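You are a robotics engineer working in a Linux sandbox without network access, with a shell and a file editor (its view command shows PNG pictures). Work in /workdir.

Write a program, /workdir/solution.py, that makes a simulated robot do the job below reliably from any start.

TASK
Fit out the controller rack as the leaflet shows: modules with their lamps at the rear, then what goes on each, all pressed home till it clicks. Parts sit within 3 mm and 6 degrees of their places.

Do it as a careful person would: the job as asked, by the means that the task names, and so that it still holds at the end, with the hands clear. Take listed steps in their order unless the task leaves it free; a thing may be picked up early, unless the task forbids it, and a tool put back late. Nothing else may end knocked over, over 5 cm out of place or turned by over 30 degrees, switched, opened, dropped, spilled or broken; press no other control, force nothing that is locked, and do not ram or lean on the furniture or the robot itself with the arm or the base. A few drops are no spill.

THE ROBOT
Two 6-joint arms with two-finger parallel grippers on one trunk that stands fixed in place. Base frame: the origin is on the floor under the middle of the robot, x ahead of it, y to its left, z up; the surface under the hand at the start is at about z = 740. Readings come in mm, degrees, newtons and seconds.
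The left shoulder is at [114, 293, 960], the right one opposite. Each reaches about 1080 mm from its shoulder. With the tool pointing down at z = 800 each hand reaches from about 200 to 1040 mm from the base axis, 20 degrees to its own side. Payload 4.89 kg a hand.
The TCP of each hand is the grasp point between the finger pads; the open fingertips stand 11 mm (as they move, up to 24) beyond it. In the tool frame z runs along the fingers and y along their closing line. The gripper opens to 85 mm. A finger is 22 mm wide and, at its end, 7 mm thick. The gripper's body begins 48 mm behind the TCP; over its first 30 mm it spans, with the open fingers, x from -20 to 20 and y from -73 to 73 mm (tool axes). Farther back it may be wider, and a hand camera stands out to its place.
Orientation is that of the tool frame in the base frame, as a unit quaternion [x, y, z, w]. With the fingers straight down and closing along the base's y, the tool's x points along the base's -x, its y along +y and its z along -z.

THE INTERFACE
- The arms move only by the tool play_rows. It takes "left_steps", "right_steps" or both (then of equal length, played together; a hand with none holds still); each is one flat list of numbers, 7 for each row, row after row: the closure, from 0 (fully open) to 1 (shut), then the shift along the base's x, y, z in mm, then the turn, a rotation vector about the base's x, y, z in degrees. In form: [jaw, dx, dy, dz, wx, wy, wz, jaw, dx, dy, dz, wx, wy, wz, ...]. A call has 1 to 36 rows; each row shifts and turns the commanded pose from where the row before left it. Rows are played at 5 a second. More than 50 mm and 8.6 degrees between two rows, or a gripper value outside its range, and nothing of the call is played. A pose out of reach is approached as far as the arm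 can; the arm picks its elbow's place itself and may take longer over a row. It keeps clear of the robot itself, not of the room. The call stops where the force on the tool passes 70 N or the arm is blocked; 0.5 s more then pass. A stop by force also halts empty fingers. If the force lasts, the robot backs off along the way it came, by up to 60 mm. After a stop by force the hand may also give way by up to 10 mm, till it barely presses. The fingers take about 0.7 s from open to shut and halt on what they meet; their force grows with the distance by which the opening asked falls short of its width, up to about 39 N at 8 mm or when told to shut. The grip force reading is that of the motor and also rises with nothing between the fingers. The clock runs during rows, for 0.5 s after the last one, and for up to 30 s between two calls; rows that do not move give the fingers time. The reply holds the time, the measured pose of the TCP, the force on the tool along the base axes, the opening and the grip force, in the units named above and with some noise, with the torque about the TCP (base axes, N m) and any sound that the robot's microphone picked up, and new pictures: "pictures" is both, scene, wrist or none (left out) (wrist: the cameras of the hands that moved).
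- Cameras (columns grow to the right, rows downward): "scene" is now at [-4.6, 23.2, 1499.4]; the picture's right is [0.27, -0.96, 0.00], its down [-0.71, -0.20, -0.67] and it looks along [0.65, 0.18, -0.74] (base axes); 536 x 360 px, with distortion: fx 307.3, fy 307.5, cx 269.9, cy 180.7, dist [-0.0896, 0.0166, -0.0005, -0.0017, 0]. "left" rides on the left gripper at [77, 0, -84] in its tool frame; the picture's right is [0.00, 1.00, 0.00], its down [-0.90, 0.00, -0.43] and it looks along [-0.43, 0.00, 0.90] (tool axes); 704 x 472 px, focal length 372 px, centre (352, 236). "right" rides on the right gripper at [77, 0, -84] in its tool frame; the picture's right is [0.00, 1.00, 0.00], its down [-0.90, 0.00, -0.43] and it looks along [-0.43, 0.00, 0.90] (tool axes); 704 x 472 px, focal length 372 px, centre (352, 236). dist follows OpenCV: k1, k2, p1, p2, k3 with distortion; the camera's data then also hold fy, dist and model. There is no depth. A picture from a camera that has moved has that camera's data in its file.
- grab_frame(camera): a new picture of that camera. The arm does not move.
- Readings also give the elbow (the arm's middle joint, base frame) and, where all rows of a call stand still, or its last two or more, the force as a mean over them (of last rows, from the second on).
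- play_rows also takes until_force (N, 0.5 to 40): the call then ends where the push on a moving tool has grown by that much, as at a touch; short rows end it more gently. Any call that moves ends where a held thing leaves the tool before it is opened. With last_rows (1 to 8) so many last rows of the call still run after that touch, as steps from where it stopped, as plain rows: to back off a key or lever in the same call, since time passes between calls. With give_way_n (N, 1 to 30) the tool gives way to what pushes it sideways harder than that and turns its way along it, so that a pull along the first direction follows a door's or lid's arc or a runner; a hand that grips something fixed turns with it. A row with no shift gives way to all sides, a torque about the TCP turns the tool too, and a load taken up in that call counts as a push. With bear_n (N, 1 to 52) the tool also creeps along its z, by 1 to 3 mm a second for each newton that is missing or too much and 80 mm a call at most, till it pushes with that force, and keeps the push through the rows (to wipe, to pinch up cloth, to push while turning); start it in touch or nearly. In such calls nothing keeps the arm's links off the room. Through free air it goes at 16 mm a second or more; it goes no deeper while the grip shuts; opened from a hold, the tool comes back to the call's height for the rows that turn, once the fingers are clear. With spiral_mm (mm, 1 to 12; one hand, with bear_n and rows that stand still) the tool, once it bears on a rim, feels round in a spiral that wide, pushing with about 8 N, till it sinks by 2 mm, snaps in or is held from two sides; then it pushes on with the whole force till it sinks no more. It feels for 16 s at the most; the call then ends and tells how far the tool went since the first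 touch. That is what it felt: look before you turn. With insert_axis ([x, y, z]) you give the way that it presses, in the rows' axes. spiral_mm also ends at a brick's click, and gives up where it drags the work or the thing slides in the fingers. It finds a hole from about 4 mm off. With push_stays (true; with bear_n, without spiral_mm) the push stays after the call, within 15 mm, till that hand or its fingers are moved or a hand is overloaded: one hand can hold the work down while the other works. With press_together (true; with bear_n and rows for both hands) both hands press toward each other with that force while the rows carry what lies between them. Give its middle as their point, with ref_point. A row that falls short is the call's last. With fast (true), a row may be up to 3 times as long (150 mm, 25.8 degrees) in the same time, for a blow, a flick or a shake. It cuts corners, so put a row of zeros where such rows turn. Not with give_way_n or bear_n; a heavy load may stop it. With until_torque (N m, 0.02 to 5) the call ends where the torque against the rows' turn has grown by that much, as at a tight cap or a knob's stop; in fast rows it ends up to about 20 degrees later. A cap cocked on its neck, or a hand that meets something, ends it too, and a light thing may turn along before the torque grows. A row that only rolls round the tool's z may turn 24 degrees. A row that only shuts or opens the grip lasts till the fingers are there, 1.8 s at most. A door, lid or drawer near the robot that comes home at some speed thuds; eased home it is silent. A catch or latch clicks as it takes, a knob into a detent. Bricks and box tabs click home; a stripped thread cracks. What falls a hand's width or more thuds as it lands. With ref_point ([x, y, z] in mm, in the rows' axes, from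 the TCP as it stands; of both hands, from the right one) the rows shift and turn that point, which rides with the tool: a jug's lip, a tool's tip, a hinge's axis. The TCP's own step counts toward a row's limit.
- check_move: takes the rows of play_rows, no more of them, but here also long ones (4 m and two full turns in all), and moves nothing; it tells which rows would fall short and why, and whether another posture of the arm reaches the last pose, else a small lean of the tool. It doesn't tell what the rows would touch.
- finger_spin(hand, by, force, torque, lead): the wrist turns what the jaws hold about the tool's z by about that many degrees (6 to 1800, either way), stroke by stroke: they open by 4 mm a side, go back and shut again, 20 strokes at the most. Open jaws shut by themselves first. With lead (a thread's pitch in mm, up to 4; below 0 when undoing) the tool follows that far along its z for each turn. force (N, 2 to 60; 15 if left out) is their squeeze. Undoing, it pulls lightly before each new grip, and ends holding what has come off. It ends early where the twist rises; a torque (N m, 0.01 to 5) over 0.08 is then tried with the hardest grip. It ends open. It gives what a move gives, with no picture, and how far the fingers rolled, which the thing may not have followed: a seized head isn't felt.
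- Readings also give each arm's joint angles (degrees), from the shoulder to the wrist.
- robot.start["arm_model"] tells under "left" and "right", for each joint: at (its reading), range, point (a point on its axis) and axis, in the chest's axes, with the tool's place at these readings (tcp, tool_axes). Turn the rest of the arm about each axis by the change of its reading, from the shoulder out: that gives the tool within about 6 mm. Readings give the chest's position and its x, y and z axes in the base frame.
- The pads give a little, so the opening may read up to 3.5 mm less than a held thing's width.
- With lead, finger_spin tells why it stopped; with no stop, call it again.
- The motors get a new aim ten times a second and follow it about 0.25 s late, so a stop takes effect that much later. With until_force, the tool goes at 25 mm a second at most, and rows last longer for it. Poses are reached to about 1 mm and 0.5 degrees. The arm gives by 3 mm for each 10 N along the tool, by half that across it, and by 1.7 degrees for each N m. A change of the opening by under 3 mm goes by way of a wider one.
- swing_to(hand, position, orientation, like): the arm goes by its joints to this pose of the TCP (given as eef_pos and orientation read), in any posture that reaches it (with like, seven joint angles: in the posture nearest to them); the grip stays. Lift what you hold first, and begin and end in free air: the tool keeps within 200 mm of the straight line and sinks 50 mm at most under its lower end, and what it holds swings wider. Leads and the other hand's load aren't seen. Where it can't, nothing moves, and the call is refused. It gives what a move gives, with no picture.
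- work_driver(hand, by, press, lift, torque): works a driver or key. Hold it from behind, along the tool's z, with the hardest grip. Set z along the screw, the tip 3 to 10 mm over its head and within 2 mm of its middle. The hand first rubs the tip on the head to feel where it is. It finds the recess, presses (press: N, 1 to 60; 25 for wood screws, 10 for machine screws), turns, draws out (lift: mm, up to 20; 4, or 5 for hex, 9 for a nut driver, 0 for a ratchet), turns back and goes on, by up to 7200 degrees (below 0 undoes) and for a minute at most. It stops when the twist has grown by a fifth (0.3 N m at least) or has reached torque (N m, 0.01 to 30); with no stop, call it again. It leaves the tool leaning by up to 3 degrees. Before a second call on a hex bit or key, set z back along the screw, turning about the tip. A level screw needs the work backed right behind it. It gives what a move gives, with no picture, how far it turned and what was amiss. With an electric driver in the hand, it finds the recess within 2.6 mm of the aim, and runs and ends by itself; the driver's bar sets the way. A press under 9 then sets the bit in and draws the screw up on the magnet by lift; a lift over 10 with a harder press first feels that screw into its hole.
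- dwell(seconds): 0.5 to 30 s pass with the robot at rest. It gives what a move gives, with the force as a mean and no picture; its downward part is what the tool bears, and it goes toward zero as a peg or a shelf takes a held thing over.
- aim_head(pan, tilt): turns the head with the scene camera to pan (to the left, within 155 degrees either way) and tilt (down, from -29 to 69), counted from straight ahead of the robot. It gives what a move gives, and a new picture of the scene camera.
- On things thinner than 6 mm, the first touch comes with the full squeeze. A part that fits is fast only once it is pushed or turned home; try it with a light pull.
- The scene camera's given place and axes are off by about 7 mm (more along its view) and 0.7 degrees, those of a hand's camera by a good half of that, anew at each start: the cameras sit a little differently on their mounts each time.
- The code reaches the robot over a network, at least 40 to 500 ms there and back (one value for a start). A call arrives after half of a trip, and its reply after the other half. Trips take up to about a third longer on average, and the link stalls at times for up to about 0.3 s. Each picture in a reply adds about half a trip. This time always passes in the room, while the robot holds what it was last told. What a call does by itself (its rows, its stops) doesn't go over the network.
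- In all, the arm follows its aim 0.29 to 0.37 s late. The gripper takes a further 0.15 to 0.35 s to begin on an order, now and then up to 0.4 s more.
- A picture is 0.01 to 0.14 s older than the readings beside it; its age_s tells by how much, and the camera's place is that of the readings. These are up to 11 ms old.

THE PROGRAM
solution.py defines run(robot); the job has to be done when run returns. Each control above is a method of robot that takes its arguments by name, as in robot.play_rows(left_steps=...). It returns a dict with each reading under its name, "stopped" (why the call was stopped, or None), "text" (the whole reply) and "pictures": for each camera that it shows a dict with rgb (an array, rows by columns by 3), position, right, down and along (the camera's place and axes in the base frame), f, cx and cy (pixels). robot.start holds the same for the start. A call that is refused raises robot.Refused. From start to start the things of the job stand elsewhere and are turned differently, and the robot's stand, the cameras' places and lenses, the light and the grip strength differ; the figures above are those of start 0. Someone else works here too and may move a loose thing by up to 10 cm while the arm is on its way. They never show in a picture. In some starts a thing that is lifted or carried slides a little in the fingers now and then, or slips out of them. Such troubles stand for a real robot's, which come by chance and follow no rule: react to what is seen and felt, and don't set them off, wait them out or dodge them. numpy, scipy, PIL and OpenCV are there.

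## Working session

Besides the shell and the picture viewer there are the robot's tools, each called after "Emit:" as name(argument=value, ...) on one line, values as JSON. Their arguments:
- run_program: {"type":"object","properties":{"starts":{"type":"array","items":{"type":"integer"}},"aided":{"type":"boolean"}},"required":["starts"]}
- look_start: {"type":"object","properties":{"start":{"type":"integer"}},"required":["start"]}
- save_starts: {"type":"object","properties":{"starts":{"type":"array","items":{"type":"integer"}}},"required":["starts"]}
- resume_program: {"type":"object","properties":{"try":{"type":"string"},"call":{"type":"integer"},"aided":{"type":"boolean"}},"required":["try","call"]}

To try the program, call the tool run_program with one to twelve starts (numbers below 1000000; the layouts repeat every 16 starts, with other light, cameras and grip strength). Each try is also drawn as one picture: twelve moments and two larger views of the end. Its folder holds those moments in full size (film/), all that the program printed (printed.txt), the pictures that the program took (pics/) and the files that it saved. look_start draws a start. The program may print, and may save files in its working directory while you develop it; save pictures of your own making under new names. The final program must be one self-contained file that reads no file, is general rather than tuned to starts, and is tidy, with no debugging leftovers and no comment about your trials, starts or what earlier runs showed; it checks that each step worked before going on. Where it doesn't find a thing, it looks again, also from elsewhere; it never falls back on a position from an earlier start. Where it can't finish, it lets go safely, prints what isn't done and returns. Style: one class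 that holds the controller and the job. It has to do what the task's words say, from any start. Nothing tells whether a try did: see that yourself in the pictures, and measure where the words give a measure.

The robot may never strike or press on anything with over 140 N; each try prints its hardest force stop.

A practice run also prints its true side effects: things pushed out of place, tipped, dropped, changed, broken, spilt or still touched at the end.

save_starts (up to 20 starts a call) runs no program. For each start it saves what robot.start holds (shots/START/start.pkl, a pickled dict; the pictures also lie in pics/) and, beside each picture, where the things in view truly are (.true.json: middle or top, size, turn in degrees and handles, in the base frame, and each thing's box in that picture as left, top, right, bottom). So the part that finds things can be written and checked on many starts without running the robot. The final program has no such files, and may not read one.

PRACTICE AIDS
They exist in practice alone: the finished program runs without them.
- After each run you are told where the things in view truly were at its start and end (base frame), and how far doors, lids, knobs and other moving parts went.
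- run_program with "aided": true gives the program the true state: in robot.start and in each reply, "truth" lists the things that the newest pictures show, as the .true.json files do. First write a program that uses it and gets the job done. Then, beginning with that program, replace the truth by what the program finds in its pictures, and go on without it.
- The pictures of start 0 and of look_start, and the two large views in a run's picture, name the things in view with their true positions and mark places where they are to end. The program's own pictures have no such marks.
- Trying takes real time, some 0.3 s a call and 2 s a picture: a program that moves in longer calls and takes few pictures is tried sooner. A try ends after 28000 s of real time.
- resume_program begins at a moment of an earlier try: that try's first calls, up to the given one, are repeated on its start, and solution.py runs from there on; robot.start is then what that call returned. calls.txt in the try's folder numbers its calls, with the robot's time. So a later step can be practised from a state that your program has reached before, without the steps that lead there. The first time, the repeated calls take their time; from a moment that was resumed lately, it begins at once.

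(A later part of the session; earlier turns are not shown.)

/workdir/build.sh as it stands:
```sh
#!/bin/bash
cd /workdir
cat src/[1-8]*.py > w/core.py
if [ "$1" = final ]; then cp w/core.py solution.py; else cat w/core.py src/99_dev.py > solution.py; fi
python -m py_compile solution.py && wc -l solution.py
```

```bash
cd /workdir && cat src/60_look.py src/70_plan.py
```

```text
    # ------------------------------------------------------------------ looking

    def obstacles(self, but=None):
        """The bench, the wall at its left end, the fixtures, the parts, and a layer where a missing part may stand."""
        (left, near), (right, far) = self.bench
        wall = block((left - 200, -1200, -700), (left + (20 if self.clutter is None else 0), far, 1200))
        boxes = placed([block((left, near, -80), (right, far, 0)), wall] + RACK, self.rack)
        boxes += placed(LEAFLET_STAND, self.leaflet) + placed([BOARD], self.board)
        if any(part is not but and not part.given_up for part in self.missing()):
            boxes.append(self.low_air())
        return boxes + self.part_boxes(but)

    def low_air(self):
        return block((*self.bench[0], 0), (*self.bench[1], PART_HEIGHT), self.rack)

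    def picture(self):
        picture = self.robot.grab_frame(camera=self.hand)["pictures"][self.hand]
        return self.view_of(self.hand, picture, self.width(self.hand))

    def rise(self):
        """Goes straight up till the fingers are above everything that may stand on the bench."""
        tool = self.tool(self.hand)
        lowest = min(apply(tool @ frame, CORNERS * half)[:, 2].min() for frame, half in gripper_boxes(self.width(self.hand)))
        if lowest < self.level + PART_HEIGHT + 12:
            self.move(self.hand, [pose((self.level + PART_HEIGHT + 15 - lowest) * Z) @ tool])

    def look_at(self, point, distance, heading, slant, hands=SIDE, part=None):
        """A view of a point, as near as may be to the heading and the slant from straight down; None if there is none."""
        headings, slants, extras = np.array(list(product(range(-180, 180, 15), (0, 13, 26, 38, 50), (0, 40, 100)))).T
        axes = turn(Z, heading + headings) @ turn(Y, CAMERA_SLANT - slants) @ DOWN
        eyes = point - (distance + extras)[:, None] * (axes @ CAMERA_AXES[:, 2])
        tools = pose(eyes - axes @ CAMERA_PLACE, axes)
        costs = np.abs(headings) / 2 + np.abs(slants - slant) + extras / 3
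        if part is not None:
            spots, screens = apply(part.frame, 0.8 * CORNERS * part.half), self.screens(part)
            costs += [150 * hidden(eye, spots, screens).mean() for eye in eyes]
        choices = []
        for hand in hands:
            boxes = self.obstacles() + [self.low_air()] + self.parked_arm(hand)
            room = self.gaps(hand, tools, gripper_boxes(FULL_OPENING), boxes)
            choices += [(cost + 25 * (hand != self.hand) + 25 * (hand == "right"), index, hand)
                        for index, cost in enumerate(costs) if room[index] > 12]
        for _, index, hand in sorted(choices)[:4]:
            self.use(hand)
            self.rise()
            if self.width(hand) < FULL_OPENING - 3:
                self.set_fingers(hand, FULL_OPENING)
            if self.travel(hand, tools[index], boxes=self.obstacles() + [self.low_air()]):
                return self.picture()
        return None

    def views_of(self, wishes, **options):
        views = [self.look_at(*wish, **options) for wish in wishes]
        return [view for view in views if view is not None]

    def on_rack(self, ahead, left, up=0):
        return apply(self.rack, [[-left, ahead, up]])[0]

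    def find_rack(self):
        """Looks over the bench from high up till the rack shows, and maps what stands round it."""
        views = [self.view_of(camera, picture) for camera, picture in self.robot.start["pictures"].items()]
        self.move("left", [self.parking("left")])
        for ahead, left in product((540, 400, 680), (-100, -380, 0)):
            self.move("right", [pose([ahead, left, self.level + 320], DOWN)])
            view = self.picture()
            seen = rack_in(view, self.level)
            if seen is not None:
                self.rack, self.heading = seen.rack, np.degrees(np.arctan2(seen.rack[1, 1], seen.rack[0, 1]))
                self.overview = [view, self.view_of("scene", self.robot.aim_head(pan=20, tilt=45)["pictures"]["scene"])]
                self.overview += [view for view in views if view.camera == "scene"]
                self.map_bench(self.overview)
                return True
        return False

    def calibrate_hand(self, hand):
        """Views the contact pads from several sides, till the rack and the hand's camera are both pinned down."""
        views, sightings = [], []
        for turned in (0, 25):
            views += self.views_of([(self.on_rack(10, left, SLOT_FLOOR), distance, self.heading + heading + turned, slant)
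                                    for left, distance, heading, slant in RACK_VIEWS], hands=[hand])
            sightings = [(view, rack_in(view, self.level)) for view in views]
            sightings = [sighting for sighting in sightings if sighting[1] is not None]
            if len(sightings) >= 5 and self.calibrate(hand, sightings):
                break
        self.overview += views
        for view in self.overview:
            self.mounted(view)
        return hand in self.racks

    def survey(self, twist=0):
        """Looks for the missing parts: round the last trouble, then all over the bench, then from other sides."""
        first = self.clutter is None
        rounds = [[(self.on_rack(ahead, left), 330, self.heading + heading + turned + twist, slant + steeper)
                   for ahead, left, heading, slant in spots]
                  for spots, turned, steeper in [(PARTS_SIDE, 0, 0), (PARTS_SIDE, 100, 20), (OTHER_SIDE, 0, 0)]]
        if self.trouble is not None:
            spot = np.array([*self.trouble[:2], self.level + 25])
            rounds.insert(0, [(spot, 300, self.heading + heading + twist, slant)
                              for heading, slant in [(60, 38), (0, 13), (-70, 38)]])
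        views = []
        for wishes in rounds:
            views += self.views_of(wishes)
            if first:
                self.map_bench(views + self.overview)
            self.review(views)
            self.detect(views)
            if all(part.given_up for part in self.missing()):
                break
        for part in self.parts:
            part.given_up = part.frame is None and not part.held
        if first:
            self.map_clutter(views + [view for view in self.overview if view.camera in SIDE])
            self.overview.clear()

    def examine(self, part):
        """Views a part closely till it is clear how it lies; False if it or a neighbour isn't where it was."""
        views, place = [], part.frame[:3, 3]
        face = part.frame[:3, :3] @ part.marks[0][1]
        facing = np.degrees(np.arctan2(face[1], face[0])) if abs(face[2]) < 0.7 else self.heading + 20
        facing = self.heading + wrapped(2 * (facing - self.heading)) / 2
        aside = -1 if facing > self.heading else 1
        for heading, slant in [(0, 50), (70 * aside, 26), (180, 50), (-70 * aside, 38), (25, 38), (125 * aside, 50)]:
            views += self.views_of([(place, 200 + part.half[2], facing + heading, slant)], part=part)
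            if len(views) >= 2:
                if not self.review(views):
                    return False
                if not self.adopt(part, self.fit_part(part, views, place, part.frame)):
                    self.lose(part, place)
                    return False
                if part.oriented:
                    break
        return True

    def lamp_offset(self, module, views):
        """How far a seated module's lamps are from their place, in the rack's axes; None if they don't show."""
        spots = [[x, LAMP_Y + y, module.half[2] + 1] for y in (0, -4.5, 4.5) for x in (-5, 0, 5)]
        lamps = [(view, cue_picture(view, "lamp")) for view in views]

        def score(frames):
            cues = np.array([sample(lit, project(view, apply(self.rack @ frames, spots))) for view, lit in lamps])
            return (cues[..., :3].mean(2) - cues[..., 3:].mean(2)).min(0) + cues[..., :3].min(2).mean(0)

        starts = pose(list(product(range(-12, 13), range(-8, 9), range(-1, 10)))) @ module.seat
        best = climb(score, starts[np.argsort(-score(starts))[:4]], (0.6, 0.6, 1, 0, 0, 0), 8)[0]
        return best[:3, 3] - module.seat[:3, 3] if score(best[None])[0] > 0.6 else None

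    def top_offset(self, part, views):
        """How far what is seated on a module is from its place, in the rack's axes; None if it doesn't show."""
        screens = self.screens(part)
        starts = [self.rack @ pose(lean * part.module.offset + up * Z) @ part.seat for lean in (0, 1) for up in (0, 5)]
        frame, support = max((snapped(part.boxes, start, views, screens, (1, 1, 3, 3, 3, 2)) for start in starts),
                             key=lambda fit: fit[1] - 0.05 * part.clicked * fit[0][2, 3])
        there = support > 0.45 and self.fill(part, frame, views)[0] > 0.25
        return (inverse(self.rack) @ frame - part.seat)[:3, 3] if there else None

    def inspect(self):
        """Measures how the parts in the rack sit; those that show in neither of two pairs of views count as lost.

        What stands on a module may hide its lamps, and tells better than they do how both sit.
        """
        unseen = [part for part in self.parts if part.seated]
        for heading, left in [(0, 70), (40, 50)]:
            views = self.views_of([(self.on_rack(15, side * left, 90), 235, self.heading + heading, 13)
                                   for side in (-1, 1)], hands=[self.hand])
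            for part in unseen if len(views) == 2 else []:
                offset = self.lamp_offset(part, views) if part.is_module else self.top_offset(part, views)
                for met in [] if offset is None else [part] if part.is_module else [part, part.module]:
                    met.offset = offset if met is part else offset * (0.8, 0.8, 0)
                    met.frame = self.rack @ pose(met.offset) @ met.seat
                    unseen = [other for other in unseen if other is not met]
            if not unseen:
                break
        for part in unseen:
            self.lose(part)

    # ------------------------------------------------------------------ planning

    def seats(self, part, hand):
        """The part's seat as this hand has measured it; the small parts fit either way round."""
        if part.is_module:
            return self.racks[hand] @ part.seat[None]
        return self.racks[hand] @ pose(part.module.offset * (0.8, 0.5, 0)) @ part.seat @ pose(axes=turn(Z, [0, 180]))

    def surroundings(self, hand, part, place):
        """The obstacles to working on a part at a place, with the clutter near it."""
        away = length((self.clutter - place)[:, :2])
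        cells = self.clutter[(away < 80) & (point_gaps(self.clutter, [(part.frame, part.half)])[:, 0] > 6)]
        clutter = [(pose(cell + 5 * Z), np.array([3.5, 3.5, 6])) for cell in cells]
        return self.obstacles(part) + clutter + self.parked_arm(hand)

    def access(self, hand, part, frames, chosen, boxes, plays=(8, 4.5, 2.5), rise=45):
        """The cost of reaching in with each chosen grasp to the part at each frame, and the best opening for it.

        The arm must also reach the grasp when it is higher by rise.
        """
        tools = (frames[:, None] @ part.grasps.tools[chosen]).reshape(-1, 4, 4)
        widths = np.tile(part.grasps.widths[chosen], len(frames))
        tilts, good = angle_to(tools[:, :3, 2], -Z), workable(tools, widths, self.level + 0.8)
        costs, openings = np.full(len(tools), np.inf), np.zeros(len(tools))
        for width in np.unique(widths):
            which = np.nonzero(good & (widths == width))[0]
            for up, back in [(0, 0), (0, APPROACH), (rise, 0)]:
                which = which[self.arm_gaps(hand, pose(up * Z) @ tools[which] @ pose(-back * Z), boxes) > 0]
            shut = box_gaps(tools[which], gripper_boxes(width), boxes, 6.0, 0.8)
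            which, shut = which[shut > 0.8], shut[shut > 0.8]
            for play in plays:
                opening = min(width + 2 * play, FULL_OPENING)
                room = np.minimum(shut, box_gaps(tools[which], swept_boxes(opening), boxes, 6.0, 0.8))
                cost = 2 / np.maximum(room, 0.01) + 4 / play + (tilts[which] / 35) ** 2
                cost += (tools[which, :3, :3] * part.bias).sum((1, 2))
                better = (room > 0.8) & (cost < costs[which])
                costs[which[better]], openings[which[better]] = cost[better], opening
        return costs.reshape(len(frames), -1), openings.reshape(len(frames), -1)

    def best_move(self, hand, part, chosen, picks, targets, home=False):
        """The cheapest grasp and target among those given, as a plan; its cost is infinite if none will do."""
        usable = np.isfinite(picks[0][0])
        chosen, costs, openings = chosen[usable], picks[0][0][usable], picks[1][0][usable]
        if not len(chosen):
            return Record(cost=np.inf)
        boxes = self.surroundings(hand, part, targets[0, :3, 3])
        drops, releases = self.access(hand, part, targets, chosen, boxes, (5, 2.5), hover_height(part, home) + 22)
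        totals = drops + costs + part.grasps.costs[chosen] + 0.7 * (hand != self.hand)
        target, grasp = np.unravel_index(totals.argmin(), totals.shape)
        return Record(cost=totals.min(), hand=hand, part=part, target=targets[target], grasp=part.grasps.tools[chosen[grasp]],
                      axis=part.grasps.axes[chosen[grasp]], width=part.grasps.widths[chosen[grasp]],
                      opening=openings[grasp], release=releases[target, grasp], home=home)

    def plan_fitting(self, part, frame):
        """How to take the part from this frame straight to its seat, or None."""
        askew = angle_to(part.grasps.tools[:, :3, 2], -Z)
        chosen, plans = np.nonzero((askew < 31) & (part.grasps.costs < 4.5))[0], []
        for hand in self.racks:
            picks = self.access(hand, part, frame[None], chosen, self.surroundings(hand, part, frame[:3, 3]))
            plans.append(self.best_move(hand, part, chosen, picks, self.seats(part, hand), home=True))
        plan = min(plans, key=lambda plan: plan.cost, default=Record(cost=np.inf))
        return plan if np.isfinite(plan.cost) else None

    def free_spots(self, part, count=5):
        """Bare places on the bench with room all round, the roomiest and nearest to the rack's front first."""
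        boxes = self.part_boxes(part) + placed(RACK, self.rack) + placed(LEAFLET_STAND, self.leaflet)
        spots = self.bare[self.on_bench(self.bare, 85)]
        room = point_gaps(spots, boxes + placed([BOARD], self.board)).min(1)
        ring = cKDTree(self.bare).query_ball_point(spots, 45, return_length=True)
        costs = length(spots - self.on_rack(-130, 100) - 150 * part.bias[0]) - 5 * np.minimum(room, 95)
        costs[(room < 45) | (ring < 0.9 * ring.max())] = np.inf
        for _ in range(count):
            if np.isfinite(costs.min()):
                yield spots[costs.argmin()]
                costs[length(spots - spots[costs.argmin()]) < 70] = np.inf

    def plan_setting_down(self, part, frame, stances, leads_on=None, spots=4):
        """How to take the part from this frame to the open bench, to rest in one of the stances; None if no way does.

        leads_on tells whether there is a plan for going on from a frame.
        """
        grasps, choices = part.grasps, []
        for hand, stance in product(self.racks, stances):
            height = np.abs(stance[2]) @ part.half + SOCKET_DEPTH * (part.is_module and stance[2, 2] < -0.5)
            resting = pose(height * Z, stance)
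            chosen = np.nonzero(workable(resting @ grasps.tools, grasps.widths, 1.2))[0]
            costs, openings = self.access(hand, part, frame[None], chosen, self.surroundings(hand, part, frame[:3, 3]))
            order = np.argsort(costs[0] + grasps.costs[chosen])
            few = order[pick_first(np.round(grasps.tools[chosen[order], :3, :3].reshape(-1, 9), 2) + 0.0, 8)]
            choices.append((hand, resting, chosen[few], (costs[:, few], openings[:, few])))
        for spot in self.free_spots(part, spots):
            plans = [self.best_move(hand, part, chosen, picks, pose(spot, turn(Z, yaws)) @ resting)
                     for hand, resting, chosen, picks in choices for yaws in np.arange(0, 360, 30).reshape(6, 2)]
            for plan in sorted(plans, key=lambda plan: plan.cost)[:8]:
                if np.isfinite(plan.cost) and (leads_on is None or leads_on(plan.target)):
                    return plan
        return None

    def plan_for(self, part):
        """The first of up to three moves that end in the part's seat; failing that, a move into the open."""
        def fitting(frame):
            return self.plan_fitting(part, frame)

        def standing_up(frame, spots=2):
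            return self.plan_setting_down(part, frame, STANCES[:1], fitting, spots)

        as_it_is = STANCES[[np.argmax(STANCES[:, 2] @ part.frame[2, :3])]]
        if not part.oriented and (part.is_module or part.tries < 3):
            return self.plan_setting_down(part, part.frame, as_it_is)
        plan = fitting(part.frame)
        if plan is None or plan.cost > 8:
            plan = standing_up(part.frame, 4) or plan
        if plan is None and part.frame[2, 2] < 0.8:
            plan = self.plan_setting_down(part, part.frame, STANCES[1:5], standing_up, 2)
        return plan

    def plan(self, part):
        """The next move toward seating a part: its own, or that of a neighbour which is in the way; None if stuck."""
        def gap(other, places):
            return box_gaps(places, part.boxes, placed(other.boxes, other.frame), 70.0).min()

        chute = self.rack @ part.seat @ pose(np.outer([0, 30, 60], Z))
        others = [other for other in self.loose() if other is not part]
        in_the_way = [other for other in others if gap(other, chute) < 3]
        if not in_the_way:
            plan = self.plan_for(part)
            if plan is not None:
                return plan
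            places = np.array([part.frame, chute[0]])
            in_the_way = sorted([other for other in others if gap(other, places) < 70], key=lambda at: gap(at, places))
            in_the_way.append(part)
        for other, stances in product(in_the_way, (STANCES[:1], STANCES[1:5], STANCES[5:])):
            plan = self.plan_setting_down(other, other.frame, stances)
            if plan is not None:
                return plan
        return None
```

```bash
cd /workdir && cat src/80_act.py src/99_dev.py
```

```text
    # ------------------------------------------------------------------ handling

    def holds(self, plan):
        return -4.5 < self.width(plan.hand) - plan.width < 2.5

    def shift(self, *changes):
        """Plays plain shifts with the hand in use."""
        return self.play(self.hand, [[*change, 0, 0, 0] for change in changes])

    def lift(self, height):
        return self.move(self.hand, [pose(height * Z) @ self.tool(self.hand)])

    def touch_down(self, distance, step):
        """Sinks till the tool meets something."""
        self.play(self.hand, [[0, 0, -step, 0, 0, 0]] * int(distance / step + 1), until_force=3)

    def ease(self):
        """Takes the push off the tool."""
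        self.shift(max(self.force()[2] - 2, 0) * GIVE_PER_NEWTON * Z)

    def yielding(self):
        """A level step that gives way to what pushes the tool sideways."""
        force = self.force() * (1, 1, 0)
        return np.clip(force / 6, -0.8, 0.8) * (np.abs(force) > 2)

    def settle(self, goal, within):
        """Makes up for the arm's slack till the tool is within so many mm of the goal; False if it was stopped."""
        for _ in range(3):
            miss = difference(self.tool(self.hand), goal)
            if length(miss * (1, 1, 0.4, 0.8, 0.8, 1)) > within and not self.play(self.hand, [miss], until_force=6):
                return False
        return True

    def line_up(self, goal):
        """Comes down on the goal from straight above; False if it was stopped."""
        over = pose(max(self.tool(self.hand)[2, 3] - goal[2, 3], 0) * Z) @ goal
        return self.move(self.hand, [over]) and self.move(self.hand, [goal], until_force=6) and self.settle(goal, 0.55)

    def withdraw(self, opening):
        """Opens the fingers, backs off along them and rises."""
        self.set_fingers(self.hand, opening)
        self.move(self.hand, [self.tool(self.hand) @ pose(-APPROACH * Z)])
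        self.rise()

    def confirm(self, part, view):
        """Checks in a close view that the part is still where it was measured, and refines that."""
        if not self.review([view]):
            return False
        frame, support = self.rested(part, part.frame, [view], 1.0) or \
            snapped(part.boxes, part.frame, [view], self.screens(part), (0.3,) * 6)
        moved = difference(part.frame, frame)
        part.frame = nudged(part.frame, moved * (0.6, 0.6, 1, 1, 1, 0.6))
        return support > 0.45 and length(moved[:2]) < 3

    def pick(self, plan):
        """Takes hold of the part; False, with the hand empty and clear, if that fails."""
        hand, part = plan.hand, plan.part
        self.use(hand)
        self.set_fingers(hand, plan.opening)
        if not self.travel(hand, part.frame @ plan.grasp @ pose(-APPROACH * Z)):
            return False
        view = self.picture()
        if not self.confirm(part, view):
            return False
        tool = self.tool(hand) @ inverse(view.tool) @ part.frame @ plan.grasp
        if self.move(hand, [tool @ pose(-APPROACH * Z), tool], until_force=7):
            self.settle(tool, 1.2)
        if length(difference(self.tool(hand), tool)[:3]) < 3:
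            self.set_fingers(hand, 0)
            if self.holds(plan):
                plan.origin, plan.view, aimed = part.frame, self.picture(), inverse(plan.grasp)
                miss = difference(aimed, inverse(plan.view.tool) @ part.frame)
                plan.grip = plan.seen = plan.first_grip = nudged(aimed, miss * (1, 0, 1, 0, 1, 0))
                part.frame, part.held, self.carrying = None, True, plan
                return True
        self.withdraw(plan.opening)
        self.lose(part)
        return False

    def check_grip(self, plan):
        """Measures how the part sits in the fingers now; False if that can't be made out."""
        view = self.picture()
        grip, match = slid(plan.part, plan.first_grip, plan.view, view)
        if match > 0.4:
            plan.grip = grip
        plan.seen = inverse(self.tool(plan.hand)) @ view.tool @ plan.grip
        return match > 0.4 and self.holds(plan)

    def bring(self, plan, height):
        """Carries the part, with room for it to slide, till it hangs this high over its target."""
        load = placed(plan.part.boxes, plan.grip) + placed(plan.part.boxes, pose(8 * Z) @ plan.grip)
        return self.travel(plan.hand, pose(height * Z) @ plan.target @ inverse(plan.grip), load) and self.holds(plan)

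    def above_target(self, plan):
        return (self.tool(plan.hand) @ plan.seen)[2, 3] - plan.target[2, 3]

    def insert(self, plan):
        """Lines the held part up with its seat and presses it home, aiming to each side if it doesn't go in."""
        for aim in 1.5 * np.array([0 * X, 0 * X, X, -X, Y, -Y]):
            if not self.check_grip(plan):
                return False
            if self.line_up(plan.target @ pose(aim + (plan.part.depth + 2) * Z) @ inverse(plan.seen)) and self.press(plan):
                return self.holds(plan)
            self.ease()
            if not self.holds(plan):
                return False
            self.lift(5)
        return False

    def press(self, plan):
        """Presses the held part till it clicks or the fingers slip on it; False if it stays on the rim of its seat."""
        part, clicks, feeling = plan.part, self.clicks, list(np.diff(FEELING, axis=0))
        self.shift(*[(part.depth / 2 - 2 - self.above_target(plan)) / 4 * Z] * 4)
        for _ in range(24):
            push, above = self.force()[2], self.above_target(plan)
            if self.clicks > clicks or push > 28 or above < -1.5 or not self.holds(plan):
                break
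            if above < part.depth - 2.4 or push < (12 if part.is_module else 3.5):
                self.shift(self.yielding() - 2.2 * Z)
            elif feeling:
                x, y, yaw = feeling.pop(0) / 2
                self.play(self.hand, [[x, y, 0, 0, 0, yaw]] * 2)
            else:
                return False
        part.clicked, part.pressed = self.clicks > clicks, False
        return True

    def set_down(self, plan):
        """Stands the held part on the bench."""
        if self.check_grip(plan) and self.line_up(pose(2 * Z) @ plan.target @ inverse(plan.seen)):
            self.touch_down(6, 1)
        return self.holds(plan) and self.above_target(plan) < 2.5

    def put_away(self, plan):
        """Stands a part that couldn't be delivered on a free spot or where it came from, and lets go."""
        part, frame = plan.part, self.tool(plan.hand) @ plan.grip
        height = np.abs(frame[2, :3]) @ part.half
        for plan.target in [pose(spot + height * Z, frame[:3, :3]) for spot in self.free_spots(part)] + [plan.origin]:
            if not self.holds(plan) or self.bring(plan, 20):
                break
        if self.holds(plan):
            self.touch_down(120, 2.5)
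            self.withdraw(min(plan.width + 12, FULL_OPENING))
        self.carrying = None
        self.lose(part, self.tool(plan.hand)[:3, 3])
        self.rise()

    def transfer(self, plan):
        """Takes a part to the plan's target; False if it didn't get there."""
        part = plan.part
        if not self.pick(plan):
            return False
        deliver = self.insert if plan.home else self.set_down
        if not (self.lift(22) and self.bring(plan, hover_height(part, plan.home)) and deliver(plan)):
            self.put_away(plan)
            return False
        self.ease()
        part.frame, part.seated, part.held, self.carrying = plan.target, plan.home, False, None
        self.withdraw(plan.release)
        return True

    def press_on(self, part):
        """Presses on a seated part with the shut fingertips, drawing it upright; False if it isn't then home."""
        crown = part.seat[:3, 3] + ((0, SOCKET_Y, SOCKET_DEPTH) if part.is_module else 0) + part.half[2] * Z
        lengthwise = part.boxes[-1][1][0] > part.boxes[-1][1][1]
        yaws = np.array([0, 180, 90, 270]) + 90 * (lengthwise == part.is_module)
        for hand, yaw in product(sorted(self.racks, key=lambda hand: hand != self.hand), yaws):
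            goal = self.racks[hand] @ pose(crown + (tip_reach(0) + 3) * Z, turn(Z, yaw) @ DOWN)
            start = pose(self.rack[:3, :3] @ part.offset) @ goal
            tools = pose(np.outer((0, 25), Z)) @ start
            if self.gaps(hand, tools, gripper_boxes(0), self.obstacles() + self.parked_arm(hand)).min() > 1:
                break
        else:
            return False
        self.use(hand)
        self.set_fingers(hand, 0)
        if not (self.travel(hand, tools[1]) and self.line_up(start)):
            self.lift(25)
            return False
        upright = False
        for _ in range(26):
            push, miss = self.force()[2], difference(self.tool(hand), goal)
            if push > 23 or miss[2] > 7:
                break
            upright = upright or push > 4 and length(miss[:2]) < 1.2
            self.shift([*np.clip(miss[:2], -1.5, 1.5), -0.6] if push > 4 and not upright else self.yielding() - 2.5 * Z)
        self.ease()
        self.lift(30)
        return push > 23 and miss[2] > 0.5

    # ------------------------------------------------------------------ the job

    def sits_well(self, part):
        """Whether a part is home. What goes on a module is held to closer limits till it has had a second press."""
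        proud, aside = (3, 2) if part.is_module else (2.2, 2.2) if part.pressed else (1, 1.5)
        return part.clicked and part.offset[2] < proud and length(part.offset[:2]) < aside

    def secure(self):
        """Checks all that is in the rack, and presses again on whatever hasn't clicked, stands proud or leans.

        A part that stays loose in spite of that is to be fitted anew.
        """
        for presses_left in (3, 2, 1, 0):
            self.inspect()
            stacks = [[part for part in self.parts if part.seated and (part is module or part.module is module)]
                      for module in self.parts if module.is_module and module.seated]
            amiss = [stack for stack in stacks if not all(map(self.sits_well, stack))]
            if not amiss or any(not part.given_up for part in self.missing()):
                return
            for stack in amiss:
                stack[-1].pressed = True
                if not presses_left:
                    stack[-1].seated = stack[-1].clicked
                elif self.press_on(stack[-1]):
                    for part in stack:
                        part.clicked = True

    def lies_in_seat(self, part):
        misses = difference(part.frame, self.seats(part, self.hand))
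        return part.oriented and any(length(miss[:2]) < 4 and -miss[2] < part.depth - 1.5 and length(miss[3:]) < 10
                                     for miss in misses)

    def advance(self, part):
        """Makes one move toward seating a part; False if it came to nothing."""
        part.given_up = False
        if any(not other.given_up for other in self.missing()):
            self.survey(twist=35 * (part.tries - 1))
        if part.frame is None:
            part.tries += 3
            return False
        if not self.examine(part):
            return False
        if self.lies_in_seat(part):
            part.seated = True
        else:
            plan = self.plan(part)
            if plan is not None and plan.part is not part:
                plan = self.plan(part) if self.examine(plan.part) else None
            if plan is None or not self.transfer(plan):
                return False
        if part.seated:
            self.secure()
        return True

    def next_part(self):
        due = [part for part in self.parts if not part.seated and (part.is_module or part.module.seated)]
        return next((part for part in due if part.tries < MOST_TRIES), None)

    def work(self):
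        if not self.find_rack() or not any([self.calibrate_hand("right"), self.calibrate_hand("left")]):
            return
        self.survey()
        while (part := self.next_part()) is not None:
            part.tries += 1
            if not self.advance(part) and part.tries > 1:
                part.bias = self.random.normal(0, 0.4, (3, 3))

    def finish(self):
        """Lets go of whatever is still held, takes the hands clear and tells what isn't done."""
        if self.carrying is not None:
            self.put_away(self.carrying)
        if self.bench is not None:
            self.rise()
            self.travel(self.hand, self.parking(self.hand))
        for part in self.parts:
            if not (part.seated and self.sits_well(part)):
                print(f"Not done: the {part.name} is not home in its place.")


def run(robot):
    job = Job(robot)
    try:
        job.work()
    except robot.Refused as refusal:
        print(f"The robot refused a move: {refusal}")
    finally:
        job.finish()


# ---------------- development only
import pickle, time, traceback
RACK0 = [0, 0, 0]
class Proxy:
    def __init__(self, robot):
        self._r, self.start, self.Refused = robot, robot.start, robot.Refused
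        self.log, self.truth, self.clock = [], robot.start.get('truth', []), 0.0
        self.pics = 0
        RACK0[:] = ([t['centre'] for t in self.truth if t['name'] == 'controller rack'] + [[0, 0, 0]])[0]
    def __getattr__(self, name):
        def call(**kw):
            r = getattr(self._r, name)(**kw)
            keep = {k: v for k, v in r.items() if k != 'pictures'}
            keep['pictures'] = {c: dict({k: v for k, v in p.items() if k != 'rgb'}, sum=int(p['rgb'].sum())) for c, p in r.get('pictures', {}).items()}
            self.log.append((name, kw, keep)); self.pics += len(keep['pictures'])
            if r.get('pictures'):
                self.truth = r.get('truth', [])
                RACK0[:] = ([t['centre'] for t in self.truth if t['name'] == 'controller rack'] + [RACK0])[0]
            self.clock = r.get('clock', self.clock)
            heard = [l for l in r['text'].splitlines() if l.startswith('heard')]
            if r.get('stopped') or heard:
                h = 'left' if 'left_steps' in kw else 'right'
                say('   !', {k: v for k, v in kw.items() if 'steps' not in k}, (r.get('stopped') or '').split(': ')[-1][:40], heard, r.get(h + '_eef_pos'), r.get(h + '_force'), r.get(h + '_grip_width'))
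            return r
        return call
LINES = []
def say(*a):
    LINES.append('%6.1f c%d p%d ' % (PROXY.clock, len(PROXY.log), PROXY.pics) + ' '.join(map(str, a)))
    if LOUD: print(LINES[-1], flush=True)
LOUD = False
def rr(a, n=1): return np.round(a, n).tolist()
def yaw_of(F): return np.degrees(np.arctan2(F[1, 0], F[0, 0]))
def where(p, F):
    if F is None: return p.name + ' none'
    c = F[:3, 3] + (3 * F[:3, 2] if p.is_module else 0)
    out = '%s %s yaw %.0f tilt %.0f' % (p.name, rr(c, 0), yaw_of(F), angle_to(F[:3, 2], Z))
    T = [t for t in PROXY.truth if t['name'] == p.name]
    if T:
        t = min(T, key=lambda t: length(c - t['centre'])); dy = wrapped(yaw_of(F) - t['yaw'])
        out += ' | err %s dyaw %.1f true tilt %s' % (rr(c - t['centre']), dy if p.is_module else wrapped(2 * dy) / 2, t['tilt'])
    return out
def trace(name, after):
    inner = getattr(Job, name)
    def outer(self, *a, **k):
        t = time.process_time(); r = inner(self, *a, **k); after(self, r, time.process_time() - t, *a, **k); return r
    setattr(Job, name, outer)
def show_plan(p):
    if p is None: return 'NONE'
    return '%s %s %s cost %.1f w %.0f open %.0f rel %.0f askew %.0f tilt %.0f/%.0f at %s target %s' % (p.part.name, p.hand, 'HOME' if p.home else 'bench', p.cost, p.width, p.opening, p.release,
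        angle_to(p.grasp[:3, 2], -Z), angle_to((p.part.frame @ p.grasp)[:3, 2], -Z), angle_to((p.target @ p.grasp)[:3, 2], -Z), rr(p.grasp[:3, 3] + tip_reach(p.width) * p.grasp[:3, 2], 0), rr(p.target[:3, 3], 0))
trace('calibrate', lambda j, r, t, h, s: say('calib', h, r, len(s), rr(j.rack[:3, 3]), '%.2f' % yaw_of(j.rack), rr(j.mounts[h])))
trace('adopt', lambda j, r, t, p, f: say('  fit', where(p, f.frame), 'q %.2f ev %.2f' % (f.quality, f.evidence)))
trace('survey', lambda j, r, t, **k: say('surveyed t %.0f' % t, [p.name for p in j.missing()]))
trace('lose', lambda j, r, t, p, *a: say('LOST', p.name, rr(j.trouble, 0)))
trace('plan', lambda j, r, t, p: say('plan t %.1f' % t, show_plan(r)))
trace('confirm', lambda j, r, t, p, v: say('  confirm', r, where(p, p.frame), 'sup %.2f' % LAST['snapped'][1]))
trace('pick', lambda j, r, t, p: say('  pick', r, 'w %.1f' % j.width(p.hand), 'gf', j.reply[p.hand + '_grasp_force'], r and (rr(difference(inverse(p.grasp), p.grip)), where(p.part, p.view.tool @ p.grip))))
trace('check_grip', lambda j, r, t, p: say('  grip', r, 't %.1f match %.2f' % (t, LAST['slid'][1]), rr(difference(p.first_grip, p.grip)[[0, 2, 4]]), where(p.part, j.tool(p.hand) @ p.seen)))
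trace('line_up', lambda j, r, t, g: say('  line', r, rr(difference(g, j.tool(j.hand)), 1)))
trace('shift', lambda j, r, t, *c: say('    shift', rr(np.sum(c, 0)), 'F', rr(j.force()), 'at', rr((j.tool(j.hand) @ j.carrying.seen - j.carrying.target)[:3, 3] if j.carrying else j.tool(j.hand)[:3, 3])))
trace('play', lambda j, r, t, h, c, **k: len(c) == 2 and j.carrying and abs(c[0][5]) + abs(c[0][0]) + abs(c[0][1]) > 0 and list(c[0]) == list(c[1]) and say('    feel', rr(c[0]), 'F', rr(j.force()), 'at', rr((j.tool(h) @ j.carrying.seen - j.carrying.target)[:3, 3])))
trace('press', lambda j, r, t, p: say('  press', r and p.part.clicked, 'above %.1f' % j.above_target(p)))
trace('press_on', lambda j, r, t, p: say('PRESS_ON', p.name, r))
def show_rack(j):
    out = []
    for p in j.parts:
        if p.seated:
            T = [t for t in PROXY.truth if t['name'] == p.name]; c = (j.rack @ p.seat)[:3, 3] + 3 * Z * p.is_module
            t = min(T, key=lambda t: length(c - t['centre'])) if T else None
            out.append('%s%s%s' % (p.name[:3], rr(p.offset), '' if t is None else '/%.1f,%.1f,%d,%d' % (RACK0[1] - p.seat[0, 3] - t['centre'][1], t['centre'][0] - RACK0[0] - p.seat[1, 3], t['centre'][2] - (798 if p.is_module else 837), t['tilt'])))
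    return ' '.join(out).replace(', ', ',')
trace('inspect', lambda j, r, t: say('  rack t %.1f' % t, show_rack(j)))
trace('travel', lambda j, r, t, h, g, *a, **k: r or say('  TRAVEL FAILED', h, rr(g[:3, 3], 0), rr(difference(j.tool(h), g))))
trace('look_at', lambda j, r, t, *a, **k: r or say('  NO VIEW', rr(a[0], 0), rr(a[1:], 0)))
trace('transfer', lambda j, r, t, p: say('transfer', p.part.name, r, 'SEATED' if p.part.seated else ''))
LAST = {}
def keep(name):
    inner = globals()[name]
    def outer(*a, **k):
        LAST[name] = inner(*a, **k); return LAST[name]
    globals()[name] = outer
keep('slid'); keep('snapped')
def capped(j, inner=Job.next_part):
    return inner(j) if PROXY.clock < CAP else say('CAPPED')
Job.next_part = capped
CAP = 2400
core_run = run
def run(robot):
    global PROXY
    PROXY = Proxy(robot)
    try:
        core_run(PROXY)
    except Exception:
        say(traceback.format_exc()); print(LINES[-1][-600:])
    finally:
        open('trace.txt', 'w').write('\n'.join(LINES) + '\n')
        start = {k: v for k, v in robot.start.items()}
        pickle.dump(dict(start=start, log=PROXY.log), open('log.pkl', 'wb'))
    import resource; print('cpu %.0f pics %d rss %d' % (time.process_time(), PROXY.pics, resource.getrusage(resource.RUSAGE_SELF).ru_maxrss // 1024))


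DROPS = 0
if DROPS:
    core_travel, DICE = Job.travel, np.random.default_rng(int(time.time() * 1000) % 2 ** 31)
    def dropping(j, hand, goal, load=(), boxes=None):
        if load and j.carrying.home and DICE.random() < DROPS and LAST.get('drops', 0) < 6 and j.carrying.part.tries < 2:
            corners = j.route(hand, j.tool(hand), goal, gripper_boxes(j.width(hand)) + list(load), j.obstacles())
            if corners:
                path = np.concatenate([j.glide(hand, a, b, 10.0) for a, b in zip([j.tool(hand)] + corners, corners)])
                away = length((path - goal)[:, :2, 3]); n = int(np.argmin(np.abs(away - DICE.uniform(0, 110))))
                done = [c for c in corners[:-1] if np.argmin(length((path - c)[:, :3, 3])) < n]
                j.move(hand, done + [path[n]]); LAST['drops'] = LAST.get('drops', 0) + 1
                say('DROPPING', j.carrying.part.name, rr((j.tool(hand) @ j.carrying.grip)[:3, 3], 0))
                j.set_fingers(hand, j.width(hand) + 8); j.set_fingers(hand, 0)
                return False
        return core_travel(j, hand, goal, load, boxes)
    Job.travel = dropping
```

```bash
cd /workdir/w && nproc && cat t9.py | head -60 && (for s in 0 1 2 3 4 5 6 7; do OMP_NUM_THREADS=1 timeout 500 python t9.py $s > t9_$s.out 2>&1 & done; wait; tail -n 20 t9_[0-7].out | cut -c1-200)
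```

```text
2
from off import *
def show_plan(p):
    if p is None: return 'NONE'
    return '%s %s %s c%.1f w%.0f o%.0f r%.0f ask%.0f tilt %.0f/%.0f tip %s' % (p.part.name[:8], p.hand[0], 'HOME' if p.home else 'bench', p.cost, p.width, p.opening, p.release,
        angle_to(p.grasp[:3, 2], -Z), angle_to((p.part.frame @ p.grasp)[:3, 2], -Z), angle_to((p.target @ p.grasp)[:3, 2], -Z), (p.grasp[:3, 3] + tip_reach(p.width) * p.grasp[:3, 2]).round(0)+0)
for s in map(int,sys.argv[1:]):
    st=pickle.load(open(f'/workdir/shots/{s}/start.pkl','rb')); j=Job(Record(start=st)); j.heading=0.; j.hand='left'
    S=pickle.load(open(f'/tmp/state{s}.pkl','rb'))
    for p,F in zip(j.parts,S.pop('frames')):
        p.frame=F; p.oriented=True
        if F is not None and not p.is_module and s!=7 and 'cart' in p.name or (F is not None and F[2,2]<-.9): V=F@p.alike; p.frame=V[V[:,2,2].argmax()]
    j.__dict__.update(S); out=[]; t=time.time(); n=0
    for p in j.parts:
        for k in range(4):
            if p.frame is None or p.seated: break
            pl=j.plan(p); n+=1
            if pl is None or not pl.home or pl.cost>5.5 or pl.hand=='right': out.append(('' if pl and pl.part is p else 'for %s: '%p.name)+show_plan(pl))
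            if pl is None: break
            pl.part.frame=pl.target; pl.part.seated=pl.home; j.hand=pl.hand
    print(s,'t %.0f n %d'%(time.time()-t,n),*['\n    '+o for o in out],flush=True)
==> t9_0.out <==
0 t 94 n 13 
    terminal l bench c10.0 w34 o50 r44 ask60 tilt 30/60 tip [-2.  0.  1.]

==> t9_1.out <==
1 t 109 n 15 
    for power module: analogue l bench c4.6 w56 o72 r66 ask30 tilt 26/30 tip [-2.  0. -4.] 
    analogue r HOME c4.3 w56 o72 r66 ask15 tilt 15/15 tip [-1.  0. -4.] 
    counter  r HOME c3.6 w56 o72 r66 ask15 tilt 15/15 tip [-1.  0. -4.] 
    terminal r bench c10.0 w34 o50 r44 ask60 tilt 30/60 tip [-2.  0.  1.] 
    terminal r HOME c3.4 w12 o28 r22 ask0 tilt 0/0 tip [0. 0. 0.] 
    terminal l bench c4.3 w12 o28 r22 ask15 tilt 15/15 tip [ 0.  1. -2.]

==> t9_2.out <==
2 t 116 n 16 
    output m l bench c5.7 w56 o72 r66 ask105 tilt 15/15 tip [  1.   0. -13.] 
    output m l bench c9.1 w56 o72 r66 ask60 tilt 30/60 tip [-3.  0. 12.] 
    analogue r HOME c4.3 w56 o72 r66 ask0 tilt 0/0 tip [0. 0. 2.] 
    counter  l bench c4.0 w56 o72 r66 ask0 tilt 0/0 tip [ 0.  0. -6.] 
    counter  r HOME c4.3 w56 o72 r66 ask15 tilt 15/15 tip [-1.  0. -4.] 
    terminal r HOME c3.5 w12 o28 r22 ask0 tilt 0/0 tip [0. 0. 1.] 
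    terminal r HOME c4.7 w34 o50 r44 ask0 tilt 0/0 tip [0. 0. 1.] 
    terminal r HOME c4.2 w34 o50 r44 ask0 tilt 0/0 tip [ 0.  0. -2.] 
    terminal r HOME c4.2 w34 o50 r44 ask0 tilt 0/0 tip [ 0.  0. -2.] 
    memory c r HOME c3.7 w10 o26 r20 ask0 tilt 0/0 tip [0. 0. 1.] 
    power co l bench c7.9 w24 o40 r34 ask45 tilt 45/45 tip [7. 0. 2.]

==> t9_3.out <==
3 t 115 n 14 
    terminal l bench c3.9 w22 o38 r32 ask90 tilt 0/0 tip [-1.  0.  0.] 
    terminal l bench c10.0 w34 o50 r44 ask60 tilt 30/60 tip [2. 0. 1.]

==> t9_4.out <==
4 t 51 n 12

==> t9_5.out <==
5 t 98 n 14 
    terminal l bench c5.9 w34 o50 r44 ask105 tilt 15/15 tip [0. 0. 6.] 
    terminal r bench c10.7 w34 o50 r44 ask60 tilt 30/60 tip [2. 0. 1.] 
    terminal r HOME c3.5 w12 o28 r22 ask0 tilt 0/0 tip [0. 0. 0.] 
    terminal r HOME c4.4 w34 o50 r44 ask0 tilt 0/0 tip [0. 0. 0.] 
    terminal r HOME c5.1 w34 o50 r44 ask15 tilt 15/15 tip [-6.  0.  2.] 
    power co l HOME c6.2 w24 o40 r34 ask30 tilt 30/30 tip [-5.  0.  3.]

==> t9_6.out <==
6 t 124 n 12 
    analogue r HOME c4.4 w56 o72 r66 ask0 tilt 0/0 tip [0. 0. 9.] 
    counter  r HOME c3.6 w56 o72 r66 ask15 tilt 15/15 tip [-1.  0. -4.] 
    terminal r HOME c3.4 w12 o28 r22 ask0 tilt 0/0 tip [0. 0. 0.]

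==> t9_7.out <==
7 t 118 n 16 
    input mo l bench c4.1 w56 o72 r66 ask90 tilt 0/0 tip [-3.  0.  0.] 
    input mo r bench c9.0 w56 o72 r66 ask60 tilt 30/60 tip [-4.  0. -2.] 
    input mo r HOME c3.6 w56 o72 r66 ask0 tilt 0/0 tip [0. 0. 2.] 
    memory c l bench c7.6 w22 o31 r32 ask90 tilt 0/0 tip [ 0. -2. 11.] 
    memory c r bench c12.0 w22 o38 r32 ask30 tilt 60/30 tip [ 0.  6. -1.] 
    memory c r HOME c3.7 w10 o26 r20 ask0 tilt 0/0 tip [0. 0. 1.] 
    power co r HOME c3.7 w14 o30 r24 ask0 tilt 0/0 tip [0. 0. 1.]
```

```bash
cd /workdir && sed -i 's/^DROPS = 0$/DROPS = 0.35/' src/99_dev.py && ./build.sh && grep -n "^DROPS" solution.py
```

```text
1742 solution.py
1727:DROPS = 0.35
```

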